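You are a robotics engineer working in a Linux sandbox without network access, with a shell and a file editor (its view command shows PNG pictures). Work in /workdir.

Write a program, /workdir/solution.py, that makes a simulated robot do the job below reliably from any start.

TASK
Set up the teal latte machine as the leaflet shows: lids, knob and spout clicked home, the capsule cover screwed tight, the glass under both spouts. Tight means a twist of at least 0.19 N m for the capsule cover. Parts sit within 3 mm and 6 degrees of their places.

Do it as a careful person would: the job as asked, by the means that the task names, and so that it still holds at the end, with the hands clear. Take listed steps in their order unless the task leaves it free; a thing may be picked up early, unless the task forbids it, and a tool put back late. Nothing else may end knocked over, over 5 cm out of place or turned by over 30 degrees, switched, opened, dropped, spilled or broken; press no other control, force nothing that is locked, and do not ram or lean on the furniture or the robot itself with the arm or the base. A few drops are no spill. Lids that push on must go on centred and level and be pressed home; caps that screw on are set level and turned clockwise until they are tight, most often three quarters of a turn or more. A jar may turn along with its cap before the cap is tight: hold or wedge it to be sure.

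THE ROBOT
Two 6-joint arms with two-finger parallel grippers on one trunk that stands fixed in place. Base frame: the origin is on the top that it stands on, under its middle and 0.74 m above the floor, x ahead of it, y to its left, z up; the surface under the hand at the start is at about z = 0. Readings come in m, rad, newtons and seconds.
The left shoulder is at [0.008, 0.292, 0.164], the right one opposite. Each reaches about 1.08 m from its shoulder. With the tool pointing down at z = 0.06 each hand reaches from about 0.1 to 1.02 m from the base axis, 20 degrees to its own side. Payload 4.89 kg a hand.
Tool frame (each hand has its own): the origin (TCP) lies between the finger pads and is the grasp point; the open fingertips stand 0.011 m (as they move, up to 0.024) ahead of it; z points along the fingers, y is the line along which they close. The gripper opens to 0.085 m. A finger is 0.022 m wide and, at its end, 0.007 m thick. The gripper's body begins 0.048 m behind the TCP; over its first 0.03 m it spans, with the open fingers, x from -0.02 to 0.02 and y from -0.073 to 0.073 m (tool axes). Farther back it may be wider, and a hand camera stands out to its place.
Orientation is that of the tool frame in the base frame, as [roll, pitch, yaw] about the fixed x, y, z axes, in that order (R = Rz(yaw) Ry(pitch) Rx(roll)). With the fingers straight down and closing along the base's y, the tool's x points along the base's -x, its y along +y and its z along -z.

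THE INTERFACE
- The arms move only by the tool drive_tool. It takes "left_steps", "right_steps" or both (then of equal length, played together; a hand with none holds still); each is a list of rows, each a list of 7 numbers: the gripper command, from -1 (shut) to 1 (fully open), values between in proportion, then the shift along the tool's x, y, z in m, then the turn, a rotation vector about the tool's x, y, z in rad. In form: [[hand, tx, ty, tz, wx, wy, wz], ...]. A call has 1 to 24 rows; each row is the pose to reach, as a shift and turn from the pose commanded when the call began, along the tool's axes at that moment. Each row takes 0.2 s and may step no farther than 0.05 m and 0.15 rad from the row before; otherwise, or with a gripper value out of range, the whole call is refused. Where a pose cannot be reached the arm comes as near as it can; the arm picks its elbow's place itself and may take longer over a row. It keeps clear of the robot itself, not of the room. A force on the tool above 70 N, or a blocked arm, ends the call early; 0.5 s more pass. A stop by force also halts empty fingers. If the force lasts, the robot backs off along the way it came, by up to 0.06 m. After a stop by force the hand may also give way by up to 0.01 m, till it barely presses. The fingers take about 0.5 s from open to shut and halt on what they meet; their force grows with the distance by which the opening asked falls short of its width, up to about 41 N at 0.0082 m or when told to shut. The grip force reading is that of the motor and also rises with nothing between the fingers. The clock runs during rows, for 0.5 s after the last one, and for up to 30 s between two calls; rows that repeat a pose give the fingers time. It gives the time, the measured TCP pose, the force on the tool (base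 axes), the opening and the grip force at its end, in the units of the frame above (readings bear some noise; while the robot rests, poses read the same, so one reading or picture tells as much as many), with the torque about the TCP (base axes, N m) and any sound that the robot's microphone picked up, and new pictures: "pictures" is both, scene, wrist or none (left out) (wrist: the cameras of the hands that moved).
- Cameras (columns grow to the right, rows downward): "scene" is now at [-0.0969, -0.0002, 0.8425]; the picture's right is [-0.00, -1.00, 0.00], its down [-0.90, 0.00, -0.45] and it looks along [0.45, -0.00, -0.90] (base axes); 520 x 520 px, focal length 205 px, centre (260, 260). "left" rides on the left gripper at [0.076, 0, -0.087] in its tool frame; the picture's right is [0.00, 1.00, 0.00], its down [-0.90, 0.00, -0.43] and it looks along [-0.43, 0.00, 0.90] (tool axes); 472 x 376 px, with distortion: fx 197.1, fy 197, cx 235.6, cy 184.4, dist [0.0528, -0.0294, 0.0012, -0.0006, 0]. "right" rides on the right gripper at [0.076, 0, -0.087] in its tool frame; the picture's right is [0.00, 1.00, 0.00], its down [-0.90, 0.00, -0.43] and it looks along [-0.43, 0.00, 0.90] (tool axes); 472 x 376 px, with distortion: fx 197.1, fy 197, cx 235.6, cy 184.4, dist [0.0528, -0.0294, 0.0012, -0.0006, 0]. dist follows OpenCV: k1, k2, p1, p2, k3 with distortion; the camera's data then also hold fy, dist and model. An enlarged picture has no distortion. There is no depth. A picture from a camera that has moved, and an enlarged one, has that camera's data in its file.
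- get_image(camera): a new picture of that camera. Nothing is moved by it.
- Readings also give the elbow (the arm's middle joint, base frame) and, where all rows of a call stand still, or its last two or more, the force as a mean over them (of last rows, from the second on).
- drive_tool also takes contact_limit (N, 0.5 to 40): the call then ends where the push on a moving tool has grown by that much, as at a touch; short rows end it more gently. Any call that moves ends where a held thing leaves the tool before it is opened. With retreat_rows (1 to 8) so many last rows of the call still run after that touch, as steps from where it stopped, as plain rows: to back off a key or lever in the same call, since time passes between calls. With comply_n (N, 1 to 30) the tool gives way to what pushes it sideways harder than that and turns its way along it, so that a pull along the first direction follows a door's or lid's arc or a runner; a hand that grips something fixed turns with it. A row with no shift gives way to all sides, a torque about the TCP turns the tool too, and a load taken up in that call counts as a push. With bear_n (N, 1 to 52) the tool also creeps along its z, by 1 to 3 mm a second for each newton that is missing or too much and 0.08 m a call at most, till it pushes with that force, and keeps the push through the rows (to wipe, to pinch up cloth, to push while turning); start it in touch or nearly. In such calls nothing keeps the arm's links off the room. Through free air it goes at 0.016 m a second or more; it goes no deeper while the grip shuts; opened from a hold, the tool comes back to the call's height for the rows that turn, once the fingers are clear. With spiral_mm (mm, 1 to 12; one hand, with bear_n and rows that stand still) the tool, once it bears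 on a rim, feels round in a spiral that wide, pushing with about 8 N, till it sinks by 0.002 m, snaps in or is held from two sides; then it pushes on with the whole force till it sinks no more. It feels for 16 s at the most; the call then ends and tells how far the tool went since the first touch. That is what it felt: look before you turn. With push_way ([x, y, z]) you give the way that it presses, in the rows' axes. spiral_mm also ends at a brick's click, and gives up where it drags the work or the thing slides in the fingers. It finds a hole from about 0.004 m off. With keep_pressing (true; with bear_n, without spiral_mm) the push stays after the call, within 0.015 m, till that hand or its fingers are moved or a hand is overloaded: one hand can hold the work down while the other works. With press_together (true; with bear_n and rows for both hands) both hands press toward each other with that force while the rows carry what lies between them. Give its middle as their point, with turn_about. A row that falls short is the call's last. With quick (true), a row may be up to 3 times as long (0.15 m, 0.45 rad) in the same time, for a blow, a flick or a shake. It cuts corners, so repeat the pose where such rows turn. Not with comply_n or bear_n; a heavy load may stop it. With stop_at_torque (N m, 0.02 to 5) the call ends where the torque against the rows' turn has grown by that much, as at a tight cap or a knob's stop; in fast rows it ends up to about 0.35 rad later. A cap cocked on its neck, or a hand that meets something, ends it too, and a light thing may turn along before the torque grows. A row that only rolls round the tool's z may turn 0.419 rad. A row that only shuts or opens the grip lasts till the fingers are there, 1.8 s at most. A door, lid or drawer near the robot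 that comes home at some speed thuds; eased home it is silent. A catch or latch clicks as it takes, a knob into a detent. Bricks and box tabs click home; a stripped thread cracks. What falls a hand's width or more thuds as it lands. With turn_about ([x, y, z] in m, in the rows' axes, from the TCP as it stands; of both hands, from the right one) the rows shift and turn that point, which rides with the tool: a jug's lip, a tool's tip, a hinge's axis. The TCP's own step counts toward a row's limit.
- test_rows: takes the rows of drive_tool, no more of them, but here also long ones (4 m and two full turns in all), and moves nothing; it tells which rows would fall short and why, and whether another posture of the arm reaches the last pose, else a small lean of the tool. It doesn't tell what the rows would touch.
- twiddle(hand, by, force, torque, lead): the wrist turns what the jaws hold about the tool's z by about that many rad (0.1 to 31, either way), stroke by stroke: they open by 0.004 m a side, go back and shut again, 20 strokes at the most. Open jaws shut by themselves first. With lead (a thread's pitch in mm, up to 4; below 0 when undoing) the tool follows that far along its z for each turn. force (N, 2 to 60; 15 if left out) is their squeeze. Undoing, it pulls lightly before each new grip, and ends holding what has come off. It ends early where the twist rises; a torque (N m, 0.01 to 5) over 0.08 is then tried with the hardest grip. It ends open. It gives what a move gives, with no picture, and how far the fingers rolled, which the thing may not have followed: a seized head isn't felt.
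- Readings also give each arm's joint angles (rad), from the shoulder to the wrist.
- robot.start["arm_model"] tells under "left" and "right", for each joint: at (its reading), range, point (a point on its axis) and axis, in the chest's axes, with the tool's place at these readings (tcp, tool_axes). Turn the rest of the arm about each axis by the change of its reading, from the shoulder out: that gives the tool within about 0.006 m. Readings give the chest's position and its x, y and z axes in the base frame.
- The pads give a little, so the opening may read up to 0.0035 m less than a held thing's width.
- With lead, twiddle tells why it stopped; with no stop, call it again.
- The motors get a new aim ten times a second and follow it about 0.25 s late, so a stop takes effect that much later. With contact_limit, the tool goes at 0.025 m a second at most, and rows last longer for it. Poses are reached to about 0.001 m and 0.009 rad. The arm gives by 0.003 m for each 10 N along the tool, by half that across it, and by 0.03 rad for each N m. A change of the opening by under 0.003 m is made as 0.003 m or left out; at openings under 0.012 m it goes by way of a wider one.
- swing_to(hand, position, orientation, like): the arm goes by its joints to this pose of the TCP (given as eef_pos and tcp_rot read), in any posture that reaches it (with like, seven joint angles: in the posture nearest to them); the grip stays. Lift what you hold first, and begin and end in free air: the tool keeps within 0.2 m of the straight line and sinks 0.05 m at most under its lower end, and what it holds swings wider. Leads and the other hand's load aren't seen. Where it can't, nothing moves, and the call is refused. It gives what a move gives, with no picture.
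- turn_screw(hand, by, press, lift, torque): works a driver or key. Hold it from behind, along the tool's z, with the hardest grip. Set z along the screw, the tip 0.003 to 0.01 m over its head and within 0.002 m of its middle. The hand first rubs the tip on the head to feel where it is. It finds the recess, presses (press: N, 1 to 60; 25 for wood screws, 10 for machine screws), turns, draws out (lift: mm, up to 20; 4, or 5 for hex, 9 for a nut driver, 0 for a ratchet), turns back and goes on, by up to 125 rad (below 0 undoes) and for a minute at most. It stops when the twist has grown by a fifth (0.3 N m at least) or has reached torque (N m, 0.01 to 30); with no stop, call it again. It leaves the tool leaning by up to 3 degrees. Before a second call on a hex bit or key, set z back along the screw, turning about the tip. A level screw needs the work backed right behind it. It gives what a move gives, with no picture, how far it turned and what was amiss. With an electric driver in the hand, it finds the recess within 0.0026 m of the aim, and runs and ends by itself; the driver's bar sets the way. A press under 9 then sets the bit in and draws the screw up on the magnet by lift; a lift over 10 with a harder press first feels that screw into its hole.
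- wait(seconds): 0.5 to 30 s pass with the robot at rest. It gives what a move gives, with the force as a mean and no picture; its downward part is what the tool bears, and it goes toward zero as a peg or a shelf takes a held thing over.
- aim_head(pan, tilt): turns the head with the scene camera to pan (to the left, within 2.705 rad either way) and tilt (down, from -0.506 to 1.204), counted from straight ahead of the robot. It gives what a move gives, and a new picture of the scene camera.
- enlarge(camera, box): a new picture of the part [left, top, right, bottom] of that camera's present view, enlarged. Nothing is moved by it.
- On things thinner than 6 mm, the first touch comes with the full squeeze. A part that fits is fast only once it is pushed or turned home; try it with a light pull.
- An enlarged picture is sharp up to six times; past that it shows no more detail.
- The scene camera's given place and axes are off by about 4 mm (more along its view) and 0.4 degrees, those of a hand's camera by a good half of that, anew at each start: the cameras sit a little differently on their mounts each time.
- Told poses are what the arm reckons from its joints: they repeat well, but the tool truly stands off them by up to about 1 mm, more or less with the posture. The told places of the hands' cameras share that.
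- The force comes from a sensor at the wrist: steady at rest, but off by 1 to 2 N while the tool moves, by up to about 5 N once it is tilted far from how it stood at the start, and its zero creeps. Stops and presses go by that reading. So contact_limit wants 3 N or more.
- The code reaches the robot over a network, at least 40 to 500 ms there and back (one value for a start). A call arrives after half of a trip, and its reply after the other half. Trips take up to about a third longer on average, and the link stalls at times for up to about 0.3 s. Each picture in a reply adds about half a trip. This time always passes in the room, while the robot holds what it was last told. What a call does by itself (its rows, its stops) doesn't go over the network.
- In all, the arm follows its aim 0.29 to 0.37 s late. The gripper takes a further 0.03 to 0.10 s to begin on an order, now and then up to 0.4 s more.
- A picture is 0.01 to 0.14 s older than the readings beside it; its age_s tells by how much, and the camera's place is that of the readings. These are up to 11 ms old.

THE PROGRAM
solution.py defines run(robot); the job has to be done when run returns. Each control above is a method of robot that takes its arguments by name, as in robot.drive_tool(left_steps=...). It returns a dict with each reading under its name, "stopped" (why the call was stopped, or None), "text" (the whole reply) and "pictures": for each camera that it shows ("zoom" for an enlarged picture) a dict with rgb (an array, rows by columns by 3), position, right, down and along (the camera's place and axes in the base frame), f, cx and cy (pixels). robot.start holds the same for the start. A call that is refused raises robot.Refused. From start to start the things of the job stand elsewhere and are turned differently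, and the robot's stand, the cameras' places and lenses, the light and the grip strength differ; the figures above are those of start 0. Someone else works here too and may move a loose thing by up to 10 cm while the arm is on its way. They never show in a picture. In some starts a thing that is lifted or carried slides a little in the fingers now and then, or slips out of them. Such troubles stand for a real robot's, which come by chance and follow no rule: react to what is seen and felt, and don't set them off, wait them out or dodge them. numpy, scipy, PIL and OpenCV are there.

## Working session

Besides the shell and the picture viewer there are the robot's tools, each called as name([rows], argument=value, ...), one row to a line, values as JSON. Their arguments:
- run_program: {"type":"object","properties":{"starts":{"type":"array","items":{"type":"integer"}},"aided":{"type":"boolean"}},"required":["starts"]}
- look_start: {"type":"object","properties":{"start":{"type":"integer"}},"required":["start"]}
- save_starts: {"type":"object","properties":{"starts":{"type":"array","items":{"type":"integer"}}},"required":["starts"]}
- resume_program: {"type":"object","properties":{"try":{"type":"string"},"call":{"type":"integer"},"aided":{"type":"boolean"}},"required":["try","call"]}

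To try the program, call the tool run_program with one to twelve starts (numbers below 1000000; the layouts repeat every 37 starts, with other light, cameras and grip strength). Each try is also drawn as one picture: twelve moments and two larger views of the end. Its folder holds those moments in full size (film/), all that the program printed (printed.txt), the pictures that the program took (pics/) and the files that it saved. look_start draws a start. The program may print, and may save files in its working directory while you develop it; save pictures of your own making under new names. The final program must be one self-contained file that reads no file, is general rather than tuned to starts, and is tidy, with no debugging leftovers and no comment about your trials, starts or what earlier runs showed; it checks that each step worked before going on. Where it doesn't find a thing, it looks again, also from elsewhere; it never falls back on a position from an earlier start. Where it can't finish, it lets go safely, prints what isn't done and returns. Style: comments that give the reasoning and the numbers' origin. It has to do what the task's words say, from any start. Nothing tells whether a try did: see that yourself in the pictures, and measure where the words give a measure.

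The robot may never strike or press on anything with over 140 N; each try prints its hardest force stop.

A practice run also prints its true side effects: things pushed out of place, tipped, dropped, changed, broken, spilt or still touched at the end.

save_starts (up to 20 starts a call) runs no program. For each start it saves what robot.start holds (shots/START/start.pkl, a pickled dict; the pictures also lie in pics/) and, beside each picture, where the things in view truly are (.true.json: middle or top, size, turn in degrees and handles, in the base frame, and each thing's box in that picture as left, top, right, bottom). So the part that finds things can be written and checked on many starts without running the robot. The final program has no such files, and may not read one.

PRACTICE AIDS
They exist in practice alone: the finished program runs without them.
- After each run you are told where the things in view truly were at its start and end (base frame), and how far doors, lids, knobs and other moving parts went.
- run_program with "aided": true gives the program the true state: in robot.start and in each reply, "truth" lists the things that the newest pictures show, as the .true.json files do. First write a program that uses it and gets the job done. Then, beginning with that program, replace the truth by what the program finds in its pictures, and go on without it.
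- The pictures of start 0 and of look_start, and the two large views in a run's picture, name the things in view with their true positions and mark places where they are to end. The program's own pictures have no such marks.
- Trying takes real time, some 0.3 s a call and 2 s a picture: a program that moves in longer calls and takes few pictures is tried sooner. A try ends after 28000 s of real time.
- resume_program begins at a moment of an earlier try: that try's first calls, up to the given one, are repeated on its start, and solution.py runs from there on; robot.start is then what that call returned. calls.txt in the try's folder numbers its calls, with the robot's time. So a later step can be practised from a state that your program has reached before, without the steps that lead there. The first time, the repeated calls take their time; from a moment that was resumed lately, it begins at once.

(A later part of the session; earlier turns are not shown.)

```bash
cd /workdir && cat src/j_job.py
```

```text
# ---------------------------------------------------------------- the job

# Where a part lands on its seat's rim, it is tried at these offsets (m), in steps smaller than the tightest fit.
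# The fingers centre it between them, so it is likelier to be off along the pads (x).
PECKS = sorted(((.9 * MM * (i + j % 2 / 2), .8 * MM * j) for i in range(-5, 5) for j in range(-3, 4)),
               key=lambda peck: math.hypot(peck[0] / 1.6, peck[1]))[:40]


class Job(Surveyor):

    # --- measuring

    def measure(self, hand, part, afresh=False):
        """Put a loose part's place right by a close look, or give it up if it isn't there."""
        pose = self.places[part]
        view = self.look(hand, apply(pose, part.shape.hull))
        view.places = without(self.places, part)
        # The tube, where it stands just in front of the lens, hides a whole part.
        if visible(view, part.shape, pose) < .2:
            return
        if afresh:
            # From some sides it can't be told which way a lying part's mouth points.
            lying = [attitude for attitude in self.attitudes([part]) if fallen(attitude[1])]
            _, _, self.places[part] = identify(view, lying, (part, pose))
            if lean_of(inv(pose) @ self.places[part]) > 30 * DEG:
                raise Trouble(f'the {part.name} lies otherwise than it seemed')
        self.places[part], met = locate(view, part, pose)
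        # The earlier look was good to 4 mm. A part that has been moved may still fit with some of its edges.
        if met < .45 or norm((middle_of(part, self.places[part]) - middle_of(part, pose))[:3, 3]) > 8 * MM:
            self.lose(part, pose)
            raise Trouble(f'the {part.name} does not show where it was')

    def measure_load(self, hand):
        """See how the load sits in the fingers, where it may have slid. If the picture doesn't tell, touch will."""
        part, pose = hand.load[0], hand.load_pose
        view = self.look(hand, apply(pose, part.shape.hull), .02)
        pads = hand.pose @ shift(z=fingertip(hand.width) - 7 * MM)
        found, met = seek(view, part.shape, pose, BY_ITS_HEAD if part in IN_BLOCK else IN_HAND, pads)
        if met > .4 and visible(view, part.shape, pose) > .5:
            hand.load = part, inv(hand.pose) @ found

    def close_in(self, view, parts, pose):
        """Put a pose on the machine right by fitting the machine and these parts on it, as one body."""
        seen = inv(view.pose) @ pose
        terms = [(view, thing.shape, lambda x, there=inv(pose) @ self.places[thing]: seen @ nudge(x) @ there)
                 for thing in (MACHINE, *parts)]
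        # A recess has edges only 3 mm apart in the picture, so a plain fit may settle on the wrong one.
        plain = fit(terms, AS_A_WHOLE, (5, 3, 2, 1.2, .8, .8))
        rivals = [fit(terms, AS_A_WHOLE, (2, 1.2, .8, .8), start)
                  for start in hunt(view, MACHINE.shape, self.places[MACHINE], 2 * AS_A_WHOLE, pose)[:3]]
        x, met = max([plain] + rivals, key=lambda result: result[1] + .02 * (result is plain))
        # If the machine has been found anew in this very step, it is this picture that is poor.
        if met < .4 and not self.failures[MACHINE, len(self.seated)]:
            self.failures[MACHINE, len(self.seated)] += 1
            self.lose(MACHINE, self.places[MACHINE])
            raise Trouble('the machine does not show where it was')
        return pose @ nudge(x)

    def measure_seat(self, hand, part):
        """The seat as this camera sees it from here.

        The load is measured from the same place, so the errors of camera and arm cancel out.
        """
        host = self.places[part.host]
        reach = max(part.radius + .015, .045)
        mouth = apply(host @ part.seat, [(x, y, part.depth) for x in (-reach, reach) for y in (-reach, reach)])
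        view = self.look(hand, mouth, 0)
        # By itself a dark or a clear host can mislead.
        host = self.close_in(view, self.seated, host)
        closer, met = seek(view, part.host.shape, host, WITH_PLAY, host @ part.seat, doubt=.25)
        return self.seat_of(part, closer if met > SEEN else host)

    def measure_grid(self, view):
        """The grid's pose in the frame of its place on the machine, and the share of its edges met."""
        home = self.close_in(view, [part for part in self.seated if part not in (TRAY, GRID)], self.places[GRID])
        # The tray can only slide outwards. The grid's slots repeat every 9.5 mm.
        found, met = max((seek(view, GRID.shape, home @ shift(y=-out), JOLTED, home @ shift(0, -out, .01))
                          for out in (0, .0095, .019)), key=lambda result: result[1])
        return inv(home) @ found, met

    def measure_hole(self, hand, part, spot):
        """The hole in which a part is to wait: its own seat, if the spot lies that high, or else that in the block."""
        if spot[2, 3] > BLOCK.height:
            return self.measure_seat(hand, part)
        self.measure(hand, BLOCK)
        return self.places[BLOCK] @ IN_BLOCK[part]

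    # --- taking

    def grasp(self, plan):
        part, hand, width, pose = plan.part, plan.hand, plan.grip.width, self.places[plan.part]
        self.idle(self.other(hand), [plan.rest])
        self.travel(hand, self.hover(part, pose, plan.tool))
        self.jaws(hand, opened(width))
        self.measure(hand, part, afresh=fallen(pose) and lies_flat(part, pose))
        goal = self.places[part] @ plan.tool
        self.go(hand, self.hover(part, self.places[part], plan.tool))
        reply = self.line(hand, goal, contact_limit=5)
        # The lowest grips leave only a millimetre under the fingers, so a touch at the very end is the bench.
        if norm(hand.pose[:3, 3] - goal[:3, 3]) > 3 * MM:
            # Where the robot won't come so near to itself, the same grip would only fail again.
            self.failures[hand, plan.grip] += 2 * ('out of reach' in reply['text'])
            self.lose(part, self.places[part])
            raise Trouble(f'the fingers did not get down to the {part.name}')
        # Someone may have moved it meanwhile, so the last look comes just before the fingers shut.
        self.measure(hand, part)
        pose = self.places[part]
        self.settle(hand, pose @ plan.tool, within=.4 * MM)
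        # The capsule is thin and gets half the squeeze.
        self.jaws(hand, width - (4 * MM if part is CAPSULE else 10 * MM))
        if not hand.opening + MM < hand.width < width + 2 * MM:
            self.jaws(hand, opened(width))
            self.lose(part, pose)
            raise Trouble(f'the fingers did not meet the {part.name}')
        hand.load = part, inv(hand.pose) @ self.places.pop(part)

    def take(self, plan):
        self.grasp(plan)
        self.go(plan.hand, self.hover(plan.part, plan.hand.load_pose, plan.tool), .012)
        self.measure_load(plan.hand)

    # --- placing

    def set_down(self, hand, spot):
        """Lower the load onto this spot of the bench till it touches, or into the hole there, and let go."""
        part = hand.load[0]
        self.travel(hand, hand.carrying_to(self.way_in(part, spot)[0]), .05)
        self.measure_load(hand)
        if on_bench(part, spot):
            self.go(hand, hand.carrying_to(raised(spot, 8 * MM)), 8 * MM, contact_limit=5)
            self.line(hand, hand.carrying_to(raised(spot, -.02)), 2 * MM, contact_limit=4)
        else:
            spot = standing(*self.measure_hole(hand, part, spot)[:2, 3], yaw_of(spot), spot[2, 3])
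            self.insert(hand, part, spot)
        pose = kept_level(part, spot, hand.load_pose)
        try:
            self.let_go(hand)
        finally:
            self.places[part] = pose
            # What is laid on its side may roll or tip, and has to be found anew.
            if fallen(pose) or part in self.dropped:
                self.dropped.add(part)
                self.lose(part, pose)

    def put(self, plan):
        part, hand = plan.part, plan.hand
        self.idle(self.other(hand), [plan.rest])
        # The machine may have been moved meanwhile, by up to 0.1 m.
        self.travel(hand, hand.carrying_to(self.way_in(part, self.seat_of(part) @ plan.spin)[0]), .11)
        self.measure_load(hand)
        goal = self.measure_seat(hand, part) @ plan.spin
        if part is GLASS:
            # It has only millimetres to spare over the grid's edge, and may have slid down in the fingers.
            self.go(hand, hand.carrying_to(self.way_in(part, goal)[0]), contact_limit=5)
        self.insert(hand, part, goal)
        try:
            if part is COVER:
                self.screw(hand)
            elif part.catch and plan.grip in part.grips:
                # The pads hold some 25 N along them before they slide.
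                self.press(hand, 18)
        finally:
            # Whatever goes wrong now, a pull at the part would take its host along.
            self.let_go(hand)
        self.places[part] = goal
        self.finish(hand, part, shift(*self.places[MACHINE][:3, 1] * TRAY_OUT * (part is TRAY)) @ goal)

    def finish(self, hand, part, home):
        """Bring a part that has entered its seat to this pose, and check it."""
        if part is TRAY:
            self.slide_tray(hand)
        elif part.catch and part is not COVER and not self.fast:
            # The spout may swing as the fingers let go, and once it has clicked it can't be turned any more.
            if part is SPOUT:
                self.check(hand, part, home, pressed=False)
            self.press_with_fingertips(hand, part)
        self.places[part] = home
        found = self.check(hand, part, home)
        # What looks the same turned by half counts as unturned, since further seats go by its axes.
        seat = self.places[part.host] @ part.seat
        self.places[part] = seat @ turn(z=yaw_of(inv(seat) @ found) * (part is COVER))
        self.seated.append(part)
        self.shaken |= bool(part.catch)

    def put_right(self):
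        """A click can jolt the tray and the grid, which lie loose. Push the tray back, or else refit the grid."""
        free = [hand for hand in self.handiest(self.places[GRID]) if not hand.load]
        for pushed in (False, True):
            if not (view := self.close_look(GRID, self.places[GRID], .03, closer=True)):
                return
            off, met = self.measure_grid(view)
            # The grid has 1 mm of play in the tray, so at 2 mm the tray may be at its limit.
            near = np.abs(off[:2, 3]).max() < (2.5 if pushed else 2) * MM
            if met > SEEN and near and off[2, 3] < 1.5 * MM and lean_of(off) < 2.5 * DEG:
                self.shaken = False
                return
            if pushed:
                break
            # A grid that rides on the tray's rim may lie some 4 mm farther in than the tray.
            out = np.clip(4 * MM - off[1, 3], 4 * MM, TRAY_OUT) if met > SEEN else TRAY_OUT
            if hands := [hand for hand in free if self.tray_push(hand, self.places, out)]:
                self.retire(self.other(hands[0]))
                self.slide_tray(hands[0], out)
            elif any(self.tray_push(hand, without(self.places, *self.loose(self.places)), out) for hand in self.hands):
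                # What stands in the way, or fills the hand that is needed, will be gone in its turn.
                return
            else:
                break
        if len(free) == 2 and self.failures[GRID, TRAY] < 4:
            self.failures[GRID, TRAY] += 1
            self.seated.remove(GRID)
            self.places[GRID] = self.places[GRID] @ off
            if met < SEEN:
                self.dropped.add(GRID)
                self.lose(GRID, self.places[GRID])
            raise Trouble('the drip grid has come out of the tray')

    def insert(self, hand, part, goal):
        """Lower the load till it lies in its seat, or on its catch. Where it meets the rim, try beside."""
        def entered():
            """The glass just stands on the grid. Other parts must be about halfway from rim to catch."""
            slack = np.clip(.4 * (part.depth - part.catch), 2 * MM, 5 * MM) if part.depth else 5 * MM
            return hand.load_pose[2, 3] - goal[2, 3] < part.catch + slack

        # A push far from the pads would tip the part in the fingers; a thin stem may rub as it goes in.
        limit = 7 if part in (TUBE, KNOB, SPOUT) and np.hypot(*inv(hand.load[1])[:2, 3]) < .035 else 4
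        for peck in PECKS[:1] * 2 + PECKS[1:] * bool(part.depth):
            _, entry, there = self.way_in(part, shift(*apply(turn(z=hand.pads_yaw), (*peck, 0))) @ goal)
            self.go(hand, hand.carrying_to(entry), 8 * MM, contact_limit=5)
            self.settle(hand, hand.carrying_to(entry), hand.load[1][:3, 3])
            self.line(hand, hand.carrying_to(raised(there, -3 * MM)), 1.5 * MM, contact_limit=limit)
            if not entered():
                self.measure_load(hand)
            if entered():
                return
            self.go(hand, raised(hand.pose, entry[2, 3] - hand.load_pose[2, 3]), 5 * MM)
        raise Trouble(f'the {part.name} does not go into its seat')

    def press(self, hand, force):
        """Push down till there is a click or this force. The arm gives, so that 3 mm add 7 N."""
        start, free, asked = hand.pose, hand.force[2], 0
        while not self.fast and hand.force[2] - free < force and asked < (force / 2 + 3) * MM:
            asked += 3 * MM
            if self.drive(hand, [raised(hand.pose, -k * MM) for k in (1, 2, 3, 3, 3)])['stopped']:
                return
        if asked:
            # Rows count from the pose that was asked for: this only takes the strain off the arm.
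            self.line(hand, raised(hand.pose, asked - (start[2, 3] - hand.pose[2, 3])), 4 * MM)

    def press_with_fingertips(self, hand, part):
        """Push a part home from above, with more than the 45 N that the stiffest catch takes."""
        way = self.fingertip_press(hand, part)
        if way is None:
            raise Trouble(f'no room to press the {part.name} home')
        self.jaws(hand, 0)
        self.travel(hand, way[0])
        for _ in range(2):
            self.go(hand, raised(way[1], 6 * MM), contact_limit=5)
            self.line(hand, raised(way[1], -4 * MM), 1.5 * MM, contact_limit=4)
            self.press(hand, 50)
            self.go(hand, way[0])
            if self.fast:
                return

    def screw(self, hand):
        """Turn the cover till it is tight: 0.3 N m, half as much again as is asked for."""
        rolled = 0
        for _ in range(4):
            text = self.call('twiddle', hand=hand.side, by=6.3, force=25, torque=.3, lead=2)['text']
            rolled += float(re.search(r'rolled: ([-\d.]+)', text)[1])
            if 'torque asked' in text:
                break
        self.fast = 'torque asked' in text and rolled > 1.5 * math.pi
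        if not self.fast:
            # Tight after less than three quarters of a turn, it sits cocked; never tight, it has missed the thread.
            self.call('twiddle', hand=hand.side, by=-min(rolled, 9) - 2, force=25, lead=-2)
            raise Trouble('the capsule cover has not run down its thread')

    def let_go(self, hand):
        if hand.load:
            self.places[hand.load[0]], hand.load = hand.load_pose, None
        self.jaws(hand, opened(hand.width + MM))
        self.go(hand, backed(hand.pose), .012)

    def slide_tray(self, hand, out=TRAY_OUT):
        way = self.tray_push(hand, self.places, out)
        if way is None:
            raise Trouble('no room to push the drip tray in')
        above, before, home = way
        self.jaws(hand, 0)
        self.travel(hand, above)
        self.go(hand, before, contact_limit=5)
        self.line(hand, between(before, home, 1 + 4 * MM / (out + PLAY)), 2.5 * MM, contact_limit=5)
        self.go(hand, before)
        self.go(hand, above)

    def check(self, hand, part, goal, pressed=True):
        """See that a part has stayed in its seat, if need be by a second look from elsewhere. Gives its pose."""
        # Shut fingers hide much of it.
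        if hand.opening < .01 and self.space(hand).gaps(hand.joints, .085)[0] > 3 * MM:
            self.jaws(hand, .085)
        # The cover's handle may have come to point anywhere.
        spins = part.turns[:12] if part is COVER else [np.eye(4)]
        goal = goal if pressed else raised(goal, part.catch)
        view = self.look(hand, apply(goal, part.shape.hull))
        for again in (False, True):
            view = again and self.go_and_see(hand, part, goal, .012, distance=.25) or view
            pose = max((goal @ spin for spin in spins), key=lambda pose: refit(view, part.shape, pose, LET_GO[0])[1])
            found, met = seek(view, part.shape, pose, LET_GO, middle_of(part, pose), doubt=.08)
            off = inv(goal) @ found
            # Without a click, only its height can tell that a part is past its catch. The cover has to be tight.
            past = not (part.catch and pressed) or part is not COVER and off[2, 3] < part.catch / 2
            askew = lean_of(off) if len(part.turns) > 2 else norm(rotvec(off))
            placed = met > .4 and norm(off[:2, 3]) < 2.4 * MM and abs(off[2, 3]) < 3 * MM and askew < 4.5 * DEG
            if placed and (past or self.fast):
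                return found
        if self.fast:
            print(f'The {part.name} is fast, but the pictures do not show it squarely in its place.')
            return found
        self.places[part] = found
        if met < SEEN:
            self.lose(part, goal)
        raise Trouble(f'the {part.name} does not sit in its place')

    # --- the whole job

    def back_off(self):
        """Bring a hand that is among things out into free air: up, back along itself, or out of the bay."""
        for hand in self.hands:
            space = self.space(hand)
            here = space.gaps(hand.joints, hand.width, hand.load)[0]
            if here < .015 or hand.pose[2, 3] < .12:
                lines = [chain([hand.pose, shift(*length * way) @ hand.pose], 5)[1:]
                         for way in (UP, -hand.pose[:3, 2], np.array([-1, 0, .03])) for length in (.07, .03)]
                gaps = np.array([space.gaps(hand.solve(line), hand.width, hand.load) for line in lines])
                merits = np.where(gaps.min(1) > min(here, 0) - 2 * MM, gaps.sum(1), -np.inf)
                if np.isfinite(merits.max()):
                    self.line(hand, lines[merits.argmax()][-1], .01, contact_limit=10)

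    def choose(self, part):
        """The plan that puts a part in, or that makes way for it; if need be, with both arms out of the way."""
        for _ in range(2):
            if plan := self.plan(part) or self.detour(part):
                return plan
            self.retire(*self.hands)
        return None

    def home_of(self, part):
        """Where a part that has entered its seat, and is not held, has to end; or None."""
        for spin in part.turns if part in self.places else ():
            seat = self.places[part.host] @ part.seat
            x, y, z = apply(inv(seat), self.places[part][:3, 3])
            if (abs(x) < 4 * MM and -4 * MM - TRAY_OUT * (part is TRAY) < y < 4 * MM and z < part.catch + 3 * MM
                    and norm(rotvec(inv(seat @ spin) @ self.places[part])) < 10 * DEG):
                return seat @ spin
        return None

    def hand_on(self, plan, tries):
        """Bring a load to where it was to go, by what is known now; or else set it down, to be taken afresh."""
        onward = self.plan(plan.part, plan.spot, plan) if tries < (4 if plan.part in IN_BLOCK else 2) else None
        if onward and onward.spot is None:
            self.put(onward)
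        elif onward:
            self.idle(self.other(plan.hand), [onward.rest])
            self.set_down(plan.hand, onward.spot @ onward.spin)
        elif (spot := self.parking(plan.hand)) is not None:
            self.set_down(plan.hand, spot)
        else:
            self.retire(*self.hands)
            raise Trouble(f'no room to set the {plan.part.name} down')

    def install(self, part):
        """Take a part to its seat and bring it home, setting aside what is in the way.

        If the grid turns out to have left its place, that comes first, and this part is left for later.
        """
        plan, tries, troubles, troubled, self.fast = None, 0, 0, False, False
        for _ in range(30):
            try:
                if troubled:
                    self.back_off()
                troubled = False
                self.survey(part)
                if self.shaken and GRID in self.seated:
                    self.put_right()
                if plan and plan.hand.load:
                    self.hand_on(plan, tries)
                # What will not go home at the second time is taken out and put in afresh.
                elif plan and (home := self.home_of(part)) is not None and (self.fast or tries < 2):
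                    self.finish(plan.hand, part, home)
                else:
                    plan, tries = self.choose(part), 0
                    if not plan:
                        break
                    self.take(plan)
            except Trouble as trouble:
                print(f'Trouble: {trouble}.')
                troubled, tries, troubles = True, tries + 1, troubles + 1
                if plan:
                    self.failures.update([(plan.hand, plan.grip), (plan.hand, plan.part)])
                if troubles > 12 or max(self.failures[MACHINE], self.failures[part]) > 2:
                    break
            if self.unfitted()[:1] != [part]:
                return
        raise Trouble(f'the {part.name} could not be fitted')

    def wind_up(self):
        """Set down what is still held, and bring the hands clear."""
        self.wary |= bool(self.missing())
        for hand in sorted(self.hands, key=lambda hand: not hand.load):
            try:
                self.back_off()
                if hand.load and (spot := self.parking(hand)) is not None:
                    self.set_down(hand, spot)
                self.retire(hand)
            except Trouble as trouble:
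                print(f'Trouble: {trouble}.')


def run(robot):
    job = Job(robot)
    try:
        while job.unfitted():
            job.install(job.unfitted()[0])
    except Exception as trouble:
        # Whatever the reason, the hands must not be left holding something, or among the things.
        print(f'Giving up: {trouble}.')
    job.wind_up()
    left = ', '.join(part.name for part in job.unfitted())
    print(f'Not fitted: {left}.' if left else 'The latte machine is set up.')
    if job.shaken:
        print('The drip tray and the grid may have slid out of place.')
```

```bash
cd /workdir && cat src/c_kit.py
```

```text
# ------------------------------------------------------------- the gripper
# Sizes in mm and tool axes, measured in pictures that one hand took of the other.

def fingertip(width):
    """How far the fingertips stand ahead of the TCP: they swing on links of 57 mm."""
    return .0245 - .0572 + math.sqrt(.0572 ** 2 - (width / 2 - .005) ** 2)


def finger_joints(width):
    """Half the opening, the fingertip's z, and the (y, z) of the joints of a finger's links."""
    half, tip = width / 2 / MM, fingertip(width) / MM
    knuckle = np.array([57, -64]) + np.array([7, -25]) * width / .085
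    return half, tip, np.array([(13, -80), (half + 8, tip - 43), (half + 26, tip - 51), knuckle, (35, -90)])


@functools.lru_cache
def hand_shape(width):
    """What the hand hides from the cameras."""
    half, tip, joints = finger_joints(width)
    shape = Shape().body(18, 34, 12, [(-100, 0), (-50, 4)], edges=None).drum(38, [(-200, 0), (-100, 0)], edges=None)
    for side in (-1, 1):
        shape.box(10.5, 3.3, tip - 38, tip - 1, (0, side * (half + 4)), edges=None)
        shape.box(8, 3, tip - 40, tip - 6, (0, side * (half + 10)), edges=None)
        for (a, b), depth in zip(zip(joints, joints[1:]), (18, 13, 13, 13)):
            y, z = b - a
            frame = shift(0, side * a[0] * MM, a[1] * MM) @ turn(x=math.atan2(-side * y, z))
            shape.box(depth, 6, -3, math.hypot(y, z) + 3, frame=frame, edges=None)
    return shape


@functools.lru_cache
def hand_balls(width):
    """Balls (x, y, z, radius in m) that fill the hand: those of the fingers, and the rest."""
    half, tip, joints = finger_joints(width)
    fingers = [(x, half + 3.5, tip - z, 3.5) for x in (-7.5, 0, 7.5) for z in (3.5, 11, 21, 33)]
    fingers += [(x, half + 8, tip - z, 5) for x in (-3, 3) for z in (11, 21, 33)]
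    body = [(x, *(a + (b - a) * share), 8) for (a, b), depth in zip(zip(joints, joints[1:]), (12, 7, 7, 7))
            for x in (-depth, depth) for share in (.5, 1)]
    body += [(0, 9, -64, 17), (0, 25, -84, 19)]
    fingers, body = (np.vstack([side, np.multiply(side, (1, -1, 1, 1))]) for side in (fingers, body))
    body = np.vstack([body, [(0, 0, -z, 40) for z in (115, 140, 170, 200)],
                      [(-42, 0, -95, 18), (-42, 0, -112, 18), (82, 0, -99, 21), (54, 0, -108, 12)]])
    return fingers * MM, body * MM


@dataclass(eq=False)
class Grip:
    """The tool's pose in a part's frame, the part's width there, the tilt in degrees, and how little it is liked."""
    tool: np.ndarray
    width: float
    tilt: float
    cost: float


def tool_at(point, yaw, tilt, width):
    """The tool with its fingertips' middle at this point.

    With yaw and tilt 0 the fingers point down and close along y, with the camera towards -x;
    a tilt leans the hand towards its camera's side.
    """
    return shift(*point) @ turn(z=yaw) @ turn(y=math.pi - tilt) @ shift(z=-fingertip(width))


def grips(width, low, yaws=(0,), tilts=(0, 15, -15, 30, -30, 45, -45), ahead=(0,), best_tilt=0, cost=0):
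    """Ways to hold a part where it is this wide, with no fingertip lower than 'low' (mm).

    Yaws and tilts are in degrees; 'ahead' moves the fingertips along the pads' width.
    """
    out = []
    for yaw, tilt, step in itertools.product(yaws, tilts, ahead):
        # The lower corner of a tilted pad, which is 22 mm wide, sets the height.
        point = apply(turn(z=yaw * DEG), [step * MM, 0, (low + 11 * abs(math.sin(tilt * DEG))) * MM])
        out.append(Grip(tool_at(point, yaw * DEG, tilt * DEG, width * MM), width * MM, abs(tilt),
                        cost + abs(tilt - best_tilt) / 15))
    return out


def slanted(width, height, yaws=(0,), tilts=(45, 60, 90, 120, 135, 180), up=0):
    """Ways to hold a fallen part, with the fingertips at this height of its axis (mm), tilted to either side.

    Going from one slant to the opposite one, the hand turns the part by a quarter. 'up' moves the pads
    along their width, away from the bench. Pads that stand square reach 4 mm past the axis.
    """
    return [Grip(tool_at((0, 0, height * MM), yaw * DEG, tilt * DEG, width * MM)
                 @ shift(up * MM * np.sign(tilt), 0, 4 * MM * (tilt % 90 == 0)),
                 width * MM, abs(tilt), abs(abs(tilt) % 90 - 45) / 30)
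            for yaw in yaws for tilt in {*tilts, *np.negative(tilts)} - {-180}]


def endwise(width, middle, past, tilts=(0,)):
    """Ways to hold a fallen part with the fingers closing along its axis, at this point (x, z) and so far past it.

    They serve to take it away from what it has rolled against.
    """
    frame = shift(middle[0] * MM, 0, middle[1] * MM)
    return [Grip(frame @ turn(x=side * 90 * DEG) @ grip.tool, grip.width, 90, grip.cost)
            for side in (1, -1) for grip in grips(width, -past, (0, 180), tilts, cost=2)]


def by_the_nozzle():
    """Ways to hold the spout that lies on its side: by its nozzle, whose axis is 4 mm over the bench.

    The pads' corners reach 3.5 mm past that axis. They close level, though the spout slopes by 4 degrees.
    Unless the camera is on the side of the spout's top, a finger hides its head.
    """
    nozzle = shift(-.053, 0, .004) @ turn(y=28.3 * DEG)
    return [Grip(nozzle @ grip.tool, grip.width, 90, grip.cost + 4 * (grip.tool[2, 0] < 0)) for tilt in (36, 45, 52, 58)
            for grip in slanted(8, 0, (86, 94, 266, 274), (tilt,), up=11 - 3.5 / math.cos(tilt * DEG))]


# ----------------------------------------------------- the machine's parts
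# All sizes (mm) were measured in the hand cameras' pictures. A thing's frame stands under
# its middle; the machine's x runs to its right and its y to its back.

class Thing:
    """period: the turn after which it looks the same (0: round). colours: what it looks like.

    rests: how it stands on the bench, with a span of headings. falls: the same for how it may lie after a fall.
    """

    def __init__(self, name, shape, period=2 * math.pi, colours=()):
        self.name, self.shape, self.period, self.colours = name, shape, period, colours
        self.height = shape.samples[:, 2].max(initial=0)
        self.radius = np.hypot(*shape.samples[:, :2].T).max(initial=0)
        self.rests, self.falls = [(np.eye(4), (0, period))], []


class Part(Thing):
    """A thing that has a seat on a host.

    depth: how far (mm) it sinks between first entering the seat and being home. catch: the last
    stretch of that, which takes a push or a thread.
    """

    def __init__(self, name, shape, period, colours, grips, host, seat, depth, catch=0, round_=False):
        super().__init__(name, shape, period, colours)
        self.grips, self.host = grips, host
        self.seat, self.depth, self.catch = shift(*np.multiply(seat, MM)), depth * MM, catch * MM
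        # The turns that make no difference to a grip or to the seat.
        self.turns = [turn(z=a) for a in np.arange(0, 6.28, 15 * DEG if round_ or not period else period)]
        self.fallen_grips = []

    def may_fall(self, attitudes, fallen_grips):
        """Note how it may come to lie, as (roll, pitch, spin about its axis) in degrees, and how it is held then."""
        self.fallen_grips = fallen_grips
        for roll, pitch, spin in np.multiply(attitudes, DEG):
            pose = turn(roll, pitch) @ turn(z=spin)
            points = apply(pose, self.shape.samples[:, :3])
            middle = (points.min(0) + points.max(0)) / 2
            rest = shift(-middle[0], -middle[1], -points[:, 2].min()) @ pose
            self.falls.append((rest, (0, self.period if lean_of(pose) > 179 * DEG else 2 * math.pi)))


def machine_shape():
    shape = Shape()
    for half, middle in ((58.5, -84.5), (55.5, 87.5)):
        shape.box(half, 85, 3, 28, (middle, 0), hides=False)
    shape.box(29, 47, 3, 28, (3, 38), edges=None, hides=False).line([(-26, -9), (32, -9)], 28)
    shape.box(143, 85, 0, 4, edges=None)
    shape.mark(38.7, 28.2, 0, 28, (95, -45)).mark(43.7, 28.2, 0, 28, (-91, 20)).ring(8, 13, (-91, 20), 1)
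    shape.body(41.5, 41.5, 5, [(28, 0), (172, 0), (174, .8), (175, 2.5)], (3, 38), edges='outline')
    shape.body(34, 21, 3, [(138, 0), (172, 0), (173.5, .6), (174.5, 2)], (3, -23.5), edges='outline')
    shape.drum(7, [(127, 3), (138, 0)], (3, -35), edges=None)
    shape.drum(22.5, [(175, 0), (183, 0)], (3, 25.2), edges=None, hides=False)
    shape.ring(22.5, 183, (3, 25.2), 1).ring(20.5, 183, (3, 25.2), -1)
    for i, j in itertools.product(range(-2, 3), repeat=2):
        shape.mark(1.3, 1.3, 0, 175, (3 + 4.7 * i, 25.2 + 4.7 * j), -1)
    return shape


def grid_shape():
    shape = Shape()
    for slot in range(6):
        shape.mark(19.3, 2, 0, 14, (0, (slot - 2.5) * 9.5)).mark(19.3, 2, 0, 0, (0, (slot - 2.5) * 9.5), face=-1)
    # Each slot fits the next one too, so the slots must not outvote the outline.
    shape.samples[:, 14] *= np.where(np.abs(shape.samples[:, 3]) > .5, .2, 1)
    return shape.box(28, 37, 6, 14).box(24.5, 33.5, 0, 5.5, edges='outline')


def vessel_shape(half, height):
    """A clear box with walls of 2.5 mm, whose rim is lighter than its surroundings."""
    shape = Shape(clear=True).body(half, 27, 4, [(0, 0), (height, 0)], edges='outline')
    return shape.mark(half, 27, 4, height, tone=1).mark(half - 2.5, 24.5, 2, height, tone=-1)


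def frothing_lid_shape():
    shape = Shape().box(38, 27.5, 6, 30).box(34.3, 23.6, 0, 6, edges='outline')
    for hole in ((-26, -13), (14, 4)):
        shape.ring(8.3, 30, hole, -1).ring(6, 30, hole, 1).ring(4.8, 30, hole, -1)
    return shape


MACHINE = Thing('machine', machine_shape(), colours=('teal',))
TRAY = Part('drip tray',
            Shape().body(28, 37, 4, [(0, 2), (2, 0), (23.3, 0), (24, .7)], edges='outline', hides=False)
            .hollow(25.6, 34.6, 6, 24, 2).mark(26, 35, 2, 24).mark(23.5, 32.5, 0, 6.4, tone=1),
            math.pi, ('grey',),
            grips(56, 6, (90,), (12, 20, 28, 0), (-30,), 12) + grips(56, 6, (90,), (-24, -32), (30,), -24, 1.5)
            + grips(56, 6, (90,), cost=2) + grips(74, 6, cost=2),
            MACHINE, (3, -45, 8), 20)
GRID = Part('drip grid', grid_shape(), math.pi, ('grey', 'cream'),
            grips(56, 7, (90,), (12, 18, 26, 34), (-24, -14), 18) + grips(56, 7, (90,), (-34, -42), (24, 14), -34, 1.5)
            + grips(56, 7, (90,), (0,), cost=2) + grips(74, 7, cost=2),
            TRAY, (0, 0, 18), 6)
TANK = Part('water tank', vessel_shape(42.5, 140), math.pi, ('clear',),
            grips(54, 108), MACHINE, (-91, 20, 13), 15)
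TANK_LID = Part('tank lid',
                Shape().body(43, 27.5, 2, [(6, 1), (7, 0), (11, 0), (12, 1)], edges='outline')
                .body(21.5, 6, 2.5, [(12, 0), (24.5, 0), (26, 1.5)], edges='outline')
                .box(39.3, 23.7, 0, 6, edges='outline'),
                math.pi, ('grey',), grips(12, 13.5) + grips(43, 13.5, (90,), cost=1.5), TANK, (0, 0, 134), 6, catch=2)
# The low grips fetch it out from under the collar round an arm's foot.
CAPSULE = Part('capsule',
               Shape().drum(18.3, [(0, 0), (1, 0)], edges='outline')
               .drum(14.7, [(1, 0), (23, 2.6), (26, 4.2)], edges='outline').ring(10.5, 26),
               0, ('purple',), grips(26.5, 10) + grips(27, 3, tilts=(45, -45, -60), cost=3), MACHINE, (3, 25.2, 175), 8)
COVER = Part('capsule cover',
             Shape().drum(27.5, [(0, 0), (32, 0), (34, 2.1)], edges='outline').ring(25.4, 34)
             .body(21.2, 5, 2, [(34, 0), (45, 0), (46, 1)], edges='outline'),
             math.pi, ('grey',), grips(55, 12, tilts=(0, 20, -20)), MACHINE, (3, 25.2, 175), 8, catch=3.3,
             round_=True)
CONTAINER = Part('milk container', vessel_shape(37.5, 95), math.pi, ('clear',),
                 grips(54, 63) + grips(75, 63, (90,), cost=2), MACHINE, (95, -45, 13), 15)
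FROTHING_LID = Part('frothing lid', frothing_lid_shape(), 2 * math.pi, ('cream',),
                    grips(55, 9, (0, 180)) + grips(76, 9, (90, 270), cost=2), CONTAINER, (0, 0, 89), 6, catch=2)
TUBE = Part('suction tube',
            Shape().drum(4.3, [(0, 0), (111, 0)], edges='outline')
            .drum(8.05, [(111, 0), (125, 0)]).ring(2, 125, tone=-1),
            0, ('grey', 'cream'), grips(16, 112.5), FROTHING_LID, (14, 4, -81), 111)
KNOB = Part('froth knob',
            Shape().drum(14, [(0, 0), (20, 0), (22, 2)], edges='outline').ring(12, 22).ring(9, 0, face=-1),
            0, ('brown',), grips(28, 4), TUBE, (0, 0, 111), 14, catch=2)
SPOUT = Part('milk spout',
             Shape().drum(4.3, [(0, 0), (12, 0)], edges='outline')
             .drum(7.9, [(12, 0), (28.2, 0), (30, 1.8)], edges='outline').ring(6.1, 30)
             .rod(4, (0, 0, 20.5), (-46, 0, 17), edges='outline').rod(4, (-46, 0, 17), (-53, 0, 4), edges='outline'),
             2 * math.pi, ('grey',), grips(16, 14.5, (0, 180)), FROTHING_LID, (-26, -13, 18), 12, catch=2)
GLASS = Part('glass',
             Shape(clear=True).drum(27.75, [(0, 5.4), (76.3, 0)], edges='outline')
             .ring(27.75, 76.3, tone=1).ring(24.7, 76.3, tone=-1).ring(19.8, 6.5, tone=1),
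             0, ('clear',), grips(52.5, 42, (0,), (-70, -60, -52, -45, -38, 45, 55, 0), best_tilt=-60),
             GRID, (0, -1, 14), 0)
# The leaflet's order.
PARTS = [TRAY, GRID, TANK, TANK_LID, CAPSULE, COVER, CONTAINER, FROTHING_LID, TUBE, KNOB, SPOUT, GLASS]

# The attitudes follow from the shapes. The grid and the tank lid don't stay on their edges: let go
# at 75 degrees, they tip over onto their feet.
FLAT_SIDES = [(90, 0, 0), (0, 90, 0), (180, 0, 0)]
TRAY.may_fall(FLAT_SIDES, slanted(56, 12, (90,)) + slanted(74, 12))
GRID.may_fall([(75, 0, 0), (180, 0, 0)], slanted(56, 4.5, (90,), (135,)) + slanted(56, 3, (90,), (120,))
              + slanted(56, 9, (90,), (180,)) + slanted(74, 9, tilts=(180,)))
TANK.may_fall(FLAT_SIDES, slanted(54, 115, tilts=(45, 90)) + slanted(54, 25, tilts=(135, 180)))
TANK_LID.may_fall([(75, 0, 0), (0, 75, 0), (147, 0, 0)], slanted(55, 9, tilts=(120, 135, 180))
                  + slanted(78.6, -3, (90,), (130,)) + slanted(78.6, 1, (90,), (180,)))
CAPSULE.may_fall([(0, 105.7, 0), (0, 180, 0)],
                 slanted(26.5, 15, tilts=(45, 60, 75)) + slanted(36.6, 9, tilts=(135, 150, 180)))
COVER.may_fall([(0, 90, spin) for spin in (0, 45, 90, 135)] + [(0, 150, 90), (0, 180, 0)],
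               slanted(55, 18) + endwise(46, (0, 23), 3))
CONTAINER.may_fall(FLAT_SIDES, slanted(54, 70, tilts=(45, 90)) + slanted(75, 70, (90,), (45, 90))
                   + slanted(54, 25, tilts=(135, 180)))
FROTHING_LID.may_fall(FLAT_SIDES + [(-90, 0, 0), (0, -90, 0)], slanted(55, 18, (0, 180)) + slanted(76, 18, (90, 270)))
TUBE.may_fall([(0, 88.1, 0)], slanted(16, 118.4, tilts=(60,), up=-2) + slanted(16, 117, tilts=(90,))
              + [grip for height in (30, 60, 90) for grip in slanted(8.6, height, tilts=(90,))])
KNOB.may_fall([(0, 90, 0), (0, 180, 0)], slanted(28, 11) + endwise(22, (0, 11), 3))
# From its head the spout is brought onto its side, by way of a stand with the arm up from which it rolls over.
SPOUT.may_fall([(90, 0, 4.3), (-90, 0, -4.3), (0, 98, 0), (0, 192, 0)],
               by_the_nozzle() + slanted(15.8, 21, tilts=(45, 140, 180)) + endwise(30, (0, 15), 5, (0, 25, -25))
               + endwise(8, (-27, 18.5), 4.5, (0, 25, -25)))
GLASS.may_fall([(0, 86, 0), (0, 180, 0)], slanted(52.5, 50, tilts=(45, 90)) + slanted(48, 24, tilts=(135, 180))
               + endwise(76, (0, 38), 3))

# The tube and the spout are stuck in a wooden block, at these places; the spout sags in its hole.
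BLOCK = Thing('drying block', Shape().box(40, 20, 0, 36, (22.5, 0)).box(22.5, 20, 0, 26, (-40, 0)), colours=('brown',))
IN_BLOCK = {TUBE: shift(.0465, 0, .006), SPOUT: shift(-.0023, 0, .024) @ turn(y=-3 * DEG)}
TUBE.rests = SPOUT.rests = []

# The leaflet (A3) leans back by 28 degrees. Where it stands at first tells where its riser, the bench's
# walls and the pendant lamp are, and from where on the bench belongs to the neighbouring job.
LEAFLET = Thing('leaflet', Shape().box(210, 1, 0, 301, frame=shift(0, -.0925, .1) @ turn(x=-28.3 * DEG)),
                colours=('grey', 'cream'))
LEAFLET.rests = [(np.eye(4), (-120 * DEG, -60 * DEG))]
ROOM = Thing('room', Shape().box(220, 103, 0, 98, (0, -3), edges=None)
             .box(100, 900, 0, 1500, (-710, 0), edges=None).box(1500, 100, 0, 1500, (0, 195), edges=None)
             .box(300, 60, 0, 75, (740, -200), edges=None).box(300, 120, 0, 380, (880, 0), edges=None)
             .box(200, 400, 0, 200, (990, -300), edges=None)
             .drum(320, [(725, 0), (1400, 0)], (285, -630), edges=None, hides=False))

# In the base frame: the bench's top, and the mast of the scene camera.
BENCH = Thing('bench', Shape().box(2000, 2000, -100, 0, edges=None, hides=False))
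MAST = Thing('mast', Shape().drum(51, [(0, 0), (45, 0)], edges=None).drum(44, [(45, 0), (88, 0)], edges=None)
             .box(92, 28, 88, 108, (-17, 0), edges=None).rod(21, (-2, 0, 105), (-100, 0, 515), edges=None)
             .rod(45, (-100, 0, 500), (-130, 0, 900), edges=None, hides=False))
```

```bash
cd /workdir && cat src/g_cell.py; cat dev/t2.py
```

```text
# -------------------------------------------------------------- the robot

class Trouble(Exception):
    """A step has not worked; the text tells what was seen or felt."""


class Hand(Arm):
    """An arm with its latest readings, its camera, and what it holds: (part, its pose in the tool)."""

    def __init__(self, side, start):
        super().__init__(start['arm_model'][side]['point'][0])
        self.side = side
        self.opening = .085
        self.load = None
        self.read(start)
        self.camera = Camera(start['pictures'][side], self.pose)

    def read(self, reply):
        self.pose = shift(*reply[self.side + '_eef_pos'])
        self.pose[:3, :3] = Rotation.from_euler('xyz', reply[self.side + '_tcp_rot']).as_matrix()
        self.joints = np.delete(reply[self.side + '_joint angles'], 2)
        self.width = float(np.clip(reply[self.side + '_gripper_width'], 0, .085))
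        self.force = np.array(reply[self.side + '_contact_force'], float)

    @property
    def load_pose(self):
        return self.pose @ self.load[1]

    @property
    def pads_yaw(self):
        """The heading of the pads' faces, across the line along which they close."""
        return math.atan2(-self.pose[0, 1], self.pose[1, 1])

    def carrying_to(self, pose):
        """The tool pose that brings the load to this pose."""
        return pose @ inv(self.load[1])


class Camera:
    """A camera's lens and whole picture, and how it rides on its carrier: as told, and the correction to that."""

    def __init__(self, picture, carrier):
        self.whole = {key: picture[key] for key in ('rgb', 'f', 'cx', 'cy')}
        told = shift(*picture['position'])
        told[:3, :3] = Rotation.from_matrix(np.transpose([picture[k] for k in ('right', 'down', 'along')])).as_matrix()
        self.on_carrier = inv(carrier) @ told
        self.mount = np.zeros(6)


def eased(length):
    """Stops from 0 to 1 along a way that is this many full steps long, slower at both ends.

    The last stop comes twice: the arm lags by a third of a second, and readings are wanted at rest.
    """
    speeds = [min(1., .35 * (k + 1)) for k in range(int(length / 2) + 3)]
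    count = next(n for n in range(1, len(speeds) + 1) if 2 * sum(speeds[:n]) >= length)
    steps = np.array(speeds[:count] + speeds[count - 1::-1] + [0])
    return np.cumsum(steps) / steps.sum()


class Cell:
    """The robot, and where the things are thought to be."""

    def __init__(self, robot):
        self.robot = robot
        self.hands = [Hand('left', robot.start), Hand('right', robot.start)]
        self.scene = Camera(robot.start['pictures']['scene'], np.eye(4))
        self.places = {BENCH: np.eye(4), MAST: np.eye(4)}
        self.seated = []
        # The parts that have fallen at some time, and so may lie in any attitude.
        self.dropped = set()
        # (thing, pose) for where a missing thing may be: still to be looked at, and looked at in vain.
        self.hunches, self.tried = [], []
        # Where to search first. The arms' feet hide most from the scene camera.
        self.trail = [hand.foot for hand in self.hands]
        self.last_seen = {}
        # Whether the part in work has clicked home or has been screwed tight.
        self.fast = False
        # Whether the machine has had a jolt since the parts that lie loose on it were last seen.
        self.shaken = False
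        # After one hard stop, every move is made slowly and ends at a touch.
        self.wary = False

    def call(self, control, **arguments):
        try:
            reply = getattr(self.robot, control)(**arguments)
        except self.robot.Refused as refusal:
            raise Trouble(f'{control} was refused: {refusal}') from refusal
        for hand in self.hands:
            if hand.side + '_eef_pos' in reply:
                hand.read(reply)
        self.fast |= 'snap' in reply['text']
        self.wary |= 'passed its limit' in str(reply['stopped'])
        for hand in self.hands:
            stop = str(hand.side + '_steps' in arguments and reply['stopped'])
            hand.margin += .012 * ('on something' in stop)
            # Shut on a load, the fingers stand some 8 mm wider than they are asked to.
            if hand.load and ('left the tool' in stop or hand.width < hand.opening + MM):
                part, pose, hand.load = hand.load[0], hand.load_pose, None
                # It has fallen into its seat, if it was over that, or else onto the bench.
                seat = self.places[part.host] @ part.seat if part.host in self.places else np.eye(4)
                over = norm(seat[:2, 3] - pose[:2, 3]) < .03
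                self.dropped.add(part)
                self.lose(part, standing(*pose[:2, 3], yaw_of(pose), over * seat[2, 3]))
                raise Trouble(f'the {part.name} has slipped out of the fingers')
        return reply

    def other(self, hand):
        return self.hands[hand is self.hands[0]]

    def unfitted(self):
        return [part for part in PARTS if part not in self.seated]

    def missing(self):
        held = [hand.load[0] for hand in self.hands if hand.load]
        return [thing for thing in (MACHINE, BLOCK, *PARTS) if thing not in (*self.places, *self.seated, *held)]

    def attitudes(self, things):
        """(thing, rest, span of headings) for each way in which these things may stand or lie.

        Much looks nearly the same turned by half, so each half turn counts as a way of its own.
        """
        return [(thing, rest, (start, min(start + math.pi, last))) for thing in things
                for rest, (first, last) in thing.rests + thing.falls * (thing in self.dropped)
                for start in np.arange(first, max(last, first + DEG), math.pi)]

    def lose(self, thing, pose):
        """Give up a thing's place, with those of the parts on it, and search from this pose on."""
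        stuck = [part for part in IN_BLOCK if part not in self.seated]
        for lost in (thing, *{MACHINE: self.seated, BLOCK: stuck}.get(thing, ())):
            self.places.pop(lost, None)
        self.hunches.append((thing, pose))
        self.trail = [pose[:3, 3]]
        self.last_seen[thing] = pose

    def open_hunches(self):
        """The hunches that are still worth a look; the block's holes count among them."""
        holes = [(part, self.places[BLOCK] @ hole) for part, hole in IN_BLOCK.items() if BLOCK in self.places]
        return [(thing, pose) for thing, pose in holes + self.hunches
                if thing in self.missing() and vacant(thing, pose, self.places)
                and not any(other is thing and alike(thing, pose, there) for other, there in self.tried)]

    def with_seated(self, places):
        """Add to these places those of the parts that sit on the machine."""
        for part in self.seated:
            if part.host in places:
                places.setdefault(part, places[part.host] @ part.seat)
        return places

    def space(self, hand, beside=True):
        """The hand's room among all that is known or suspected, with the other arm beside it or not."""
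        places = self.with_seated({**dict(self.open_hunches()[::-1]), **self.places})
        return Space(hand, places, self.other(hand), self.other(hand).joints if beside else None)

    def drive(self, hand, poses, **options):
        """Play these tool poses as rows. Gives the last reply, at the first stop at the latest."""
        origin = hand.pose
        for first in range(0, len(poses), 24):
            steps = [inv(origin) @ pose for pose in poses[first:first + 24]]
            rows = [[hand.opening / .0425 - 1, *map(float, step[:3, 3]), *map(float, rotvec(step))] for step in steps]
            reply = self.call('drive_tool', **{hand.side + '_steps': rows}, **options)
            if reply['stopped']:
                break
            origin = origin @ steps[-1]
        return reply

    def line(self, hand, goal, step=.02, **options):
        """Go straight to the goal, by at most this step (m) a row."""
        way = inv(hand.pose) @ goal
        length = max(norm(way[:3, 3]) / step, norm(rotvec(way)) / .1)
        return self.drive(hand, [between(hand.pose, goal, share) for share in eased(length)], **options)

    def go(self, hand, goal, step=.02, **options):
        """Go straight to the goal, where nothing should be in the way."""
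        self.arrive(hand, goal, self.line(hand, goal, step, **(self.guard() | options)))

    def guard(self):
        """15 N is well above what the wrist's sensor is off by in a tilted, moving hand."""
        return dict(contact_limit=15) if self.wary else {}

    def arrive(self, hand, goal, reply):
        if reply['stopped']:
            raise Trouble(f'the {hand.side} hand was {reply["stopped"].split(";")[0]}')
        if norm(hand.pose[:3, 3] - goal[:3, 3]) > .01:
            raise Trouble(f'the {hand.side} hand fell short of its goal')

    def settle(self, hand, goal, point=(0, 0, 0), within=.2 * MM):
        """Work off what the joints' play leaves between the goal and this point of the tool."""
        for _ in range(4):
            if norm((apply(goal, point) - apply(hand.pose, point))[:2]) < within:
                break
            self.go(hand, goal)

    def jaws(self, hand, opening):
        hand.opening = float(np.clip(opening, 0, .085))
        self.drive(hand, [hand.pose] * 2)

    def route(self, hand, joints, patience=200):
        """While a thing's place isn't known, the hand keeps above the tallest."""
        return self.space(hand).route(hand.joints, joints, hand.width, hand.load, .25 * bool(self.missing()), patience)

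    def gets_to(self, hand, postures):
        """Go to the first of these postures to which there is a free way, and tell whether there was one."""
        for joints in postures:
            if np.abs(joints - hand.joints).max() < .01:
                return True
            if (way := self.route(hand, joints)) is not None:
                self.follow(hand, way, self.guard())
                return True
        return False

    def travel(self, hand, goal, feeling=0.):
        """Go to this tool pose by a way that is clear of everything. The planner has found one before, by chance.

        Within the distance 'feeling' of the goal the hand goes slowly and stops at a touch.
        """
        way = self.route(hand, hand.solve(goal)[0], 1000)
        if way is None:
            raise Trouble(f'no free way for the {hand.side} hand')
        points = hand.links(way)[0][:, :3, 3]
        near = np.argmax(np.linalg.norm(points - points[-1], axis=1) < feeling) if feeling else len(way)
        for stretch, guard in ((way[:near + 1], self.guard()), (way[near:], dict(contact_limit=8))):
            if len(stretch) > 1:
                self.follow(hand, stretch, guard)

    def follow(self, hand, way, guard):
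        poses = hand.links(way)[0]
        # Rows may step 0.05 m and 0.15 rad; a load is carried more gently.
        lengths = [max(norm(b[:3, 3] - a[:3, 3]) / (.03 if hand.load else .04), norm(rotvec(inv(a) @ b)) / .125)
                   for a, b in zip(poses, poses[1:])]
        along = np.r_[0, np.cumsum(lengths)]
        stops = eased(along[-1]) * along[-1]
        rows = hand.links(np.transpose([np.interp(stops, along, q) for q in way.T]))[0]
        self.arrive(hand, poses[-1], self.drive(hand, rows, **guard))

    def outlook(self, hand, joints=None, picture=None):
        """What this hand's camera (None: the scene camera) has in sight, as the arm stands or with these joints.

        Without a picture it serves to work out what would show.
        """
        camera, carrier, shapes, balls = hand.camera if hand else self.scene, np.eye(4), [], []
        for each in self.hands:
            supposed = each is hand and joints is not None
            poses, links = each.links(joints if supposed else each.joints)
            pose = poses[0] if supposed else each.pose
            carrier = pose if each is hand else carrier
            balls.append(np.c_[links[0], each.RADII])
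            shapes.append((hand_shape(round(each.width, 3)), pose))
            if each.load:
                shapes.append((each.load[0].shape, pose @ each.load[1]))
        return View(picture or camera.whole, carrier @ camera.on_carrier, camera.mount,
                    self.places, shapes, np.vstack(balls))

    def look(self, hand, points, margin=.012):
        """A picture by this hand's camera (None: the scene camera), enlarged to these points and a margin (m)."""
        view = self.outlook(hand)
        in_camera = apply(inv(view.pose), points)
        pixels, pad = view.pixels(in_camera), margin * view.f / max(in_camera[:, 2].min(), .05)
        low, high = np.clip(pixels.min(0) - pad, 0, view.size), np.clip(pixels.max(0) + pad, 0, view.size)
        # Enlarging by more than six shows no more detail.
        span = view.size * np.clip(((high - low) / view.size).max(), 1 / 6, 1)
        corner = np.clip((low + high - span) / 2, 0, view.size - span)
        box = [int(round(edge)) for edge in (*corner, *(corner + span))]
        reply = self.call('enlarge', camera=hand.side if hand else 'scene', box=box)
        return self.outlook(hand, picture=reply['pictures']['zoom'])
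exec(open('/workdir/tools/dv.py').read())
from layouts import layout
import time
def goal_of(j,p): return (j.seat_of(p.part) if p.spot is None else p.spot)@p.spin
def show(j,part,p,t,tag=''):
    G=goal_of(j,p); T=G@p.tool; m=inv(j.places[MACHINE])@T
    print(f'  {tag}{part.name:15s} cost {p.cost:5.1f} {p.hand.side:5s} rest {p.rest[0]/DEG:4.0f},{p.rest[1]:.1f} tilt {math.asin(T[2,0])/-DEG:4.0f} w {p.grip.width*1e3:.0f} cam dir {yaw_of(m)/DEG:5.0f} goal {G[:2,3]*1e3} t {time.time()-t:.1f}')
def play(j,quiet=False):
    notes=[]
    for h in j.hands: h.joints=j.rests(h)[0]
    for part in PARTS:
        for _ in range(6):
            if part not in j.places: break
            t=time.time(); p=j.plan(part) or j.detour(part)
            if not p: notes.append('NONE '+part.name); break
            moved=p.part; G=goal_of(j,p)
            if not quiet or p.cost>9: show(j,moved,p,t,'* ' if p.spot is not None else '')
            j.other(p.hand).joints=p.rest; p.hand.joints=p.hand.solve(raised(backed(G@p.tool),0))[0]
            j.places[moved]=G
            if p.spot is None: break
            notes.append(f'{moved.name} for {part.name}')
        else: notes.append('LOOP '+part.name)
        j.places[part]=j.places[part.host]@part.seat; j.seated.append(part)
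    return notes
if __name__=='__main__':
  for i in map(int,sys.argv[2:]):
    j=Job(Fake(i)); j.places.update(true_places(layout(i).values()))
    print('layout',i,[len(j.rests(h)) for h in j.hands], 'start gaps',[j.space(h).gaps(h.joints,.085)*1e3 for h in j.hands])
    t0=time.time(); print(play(j,sys.argv[1]=='q'),f'{time.time()-t0:.0f} s',flush=True)
```

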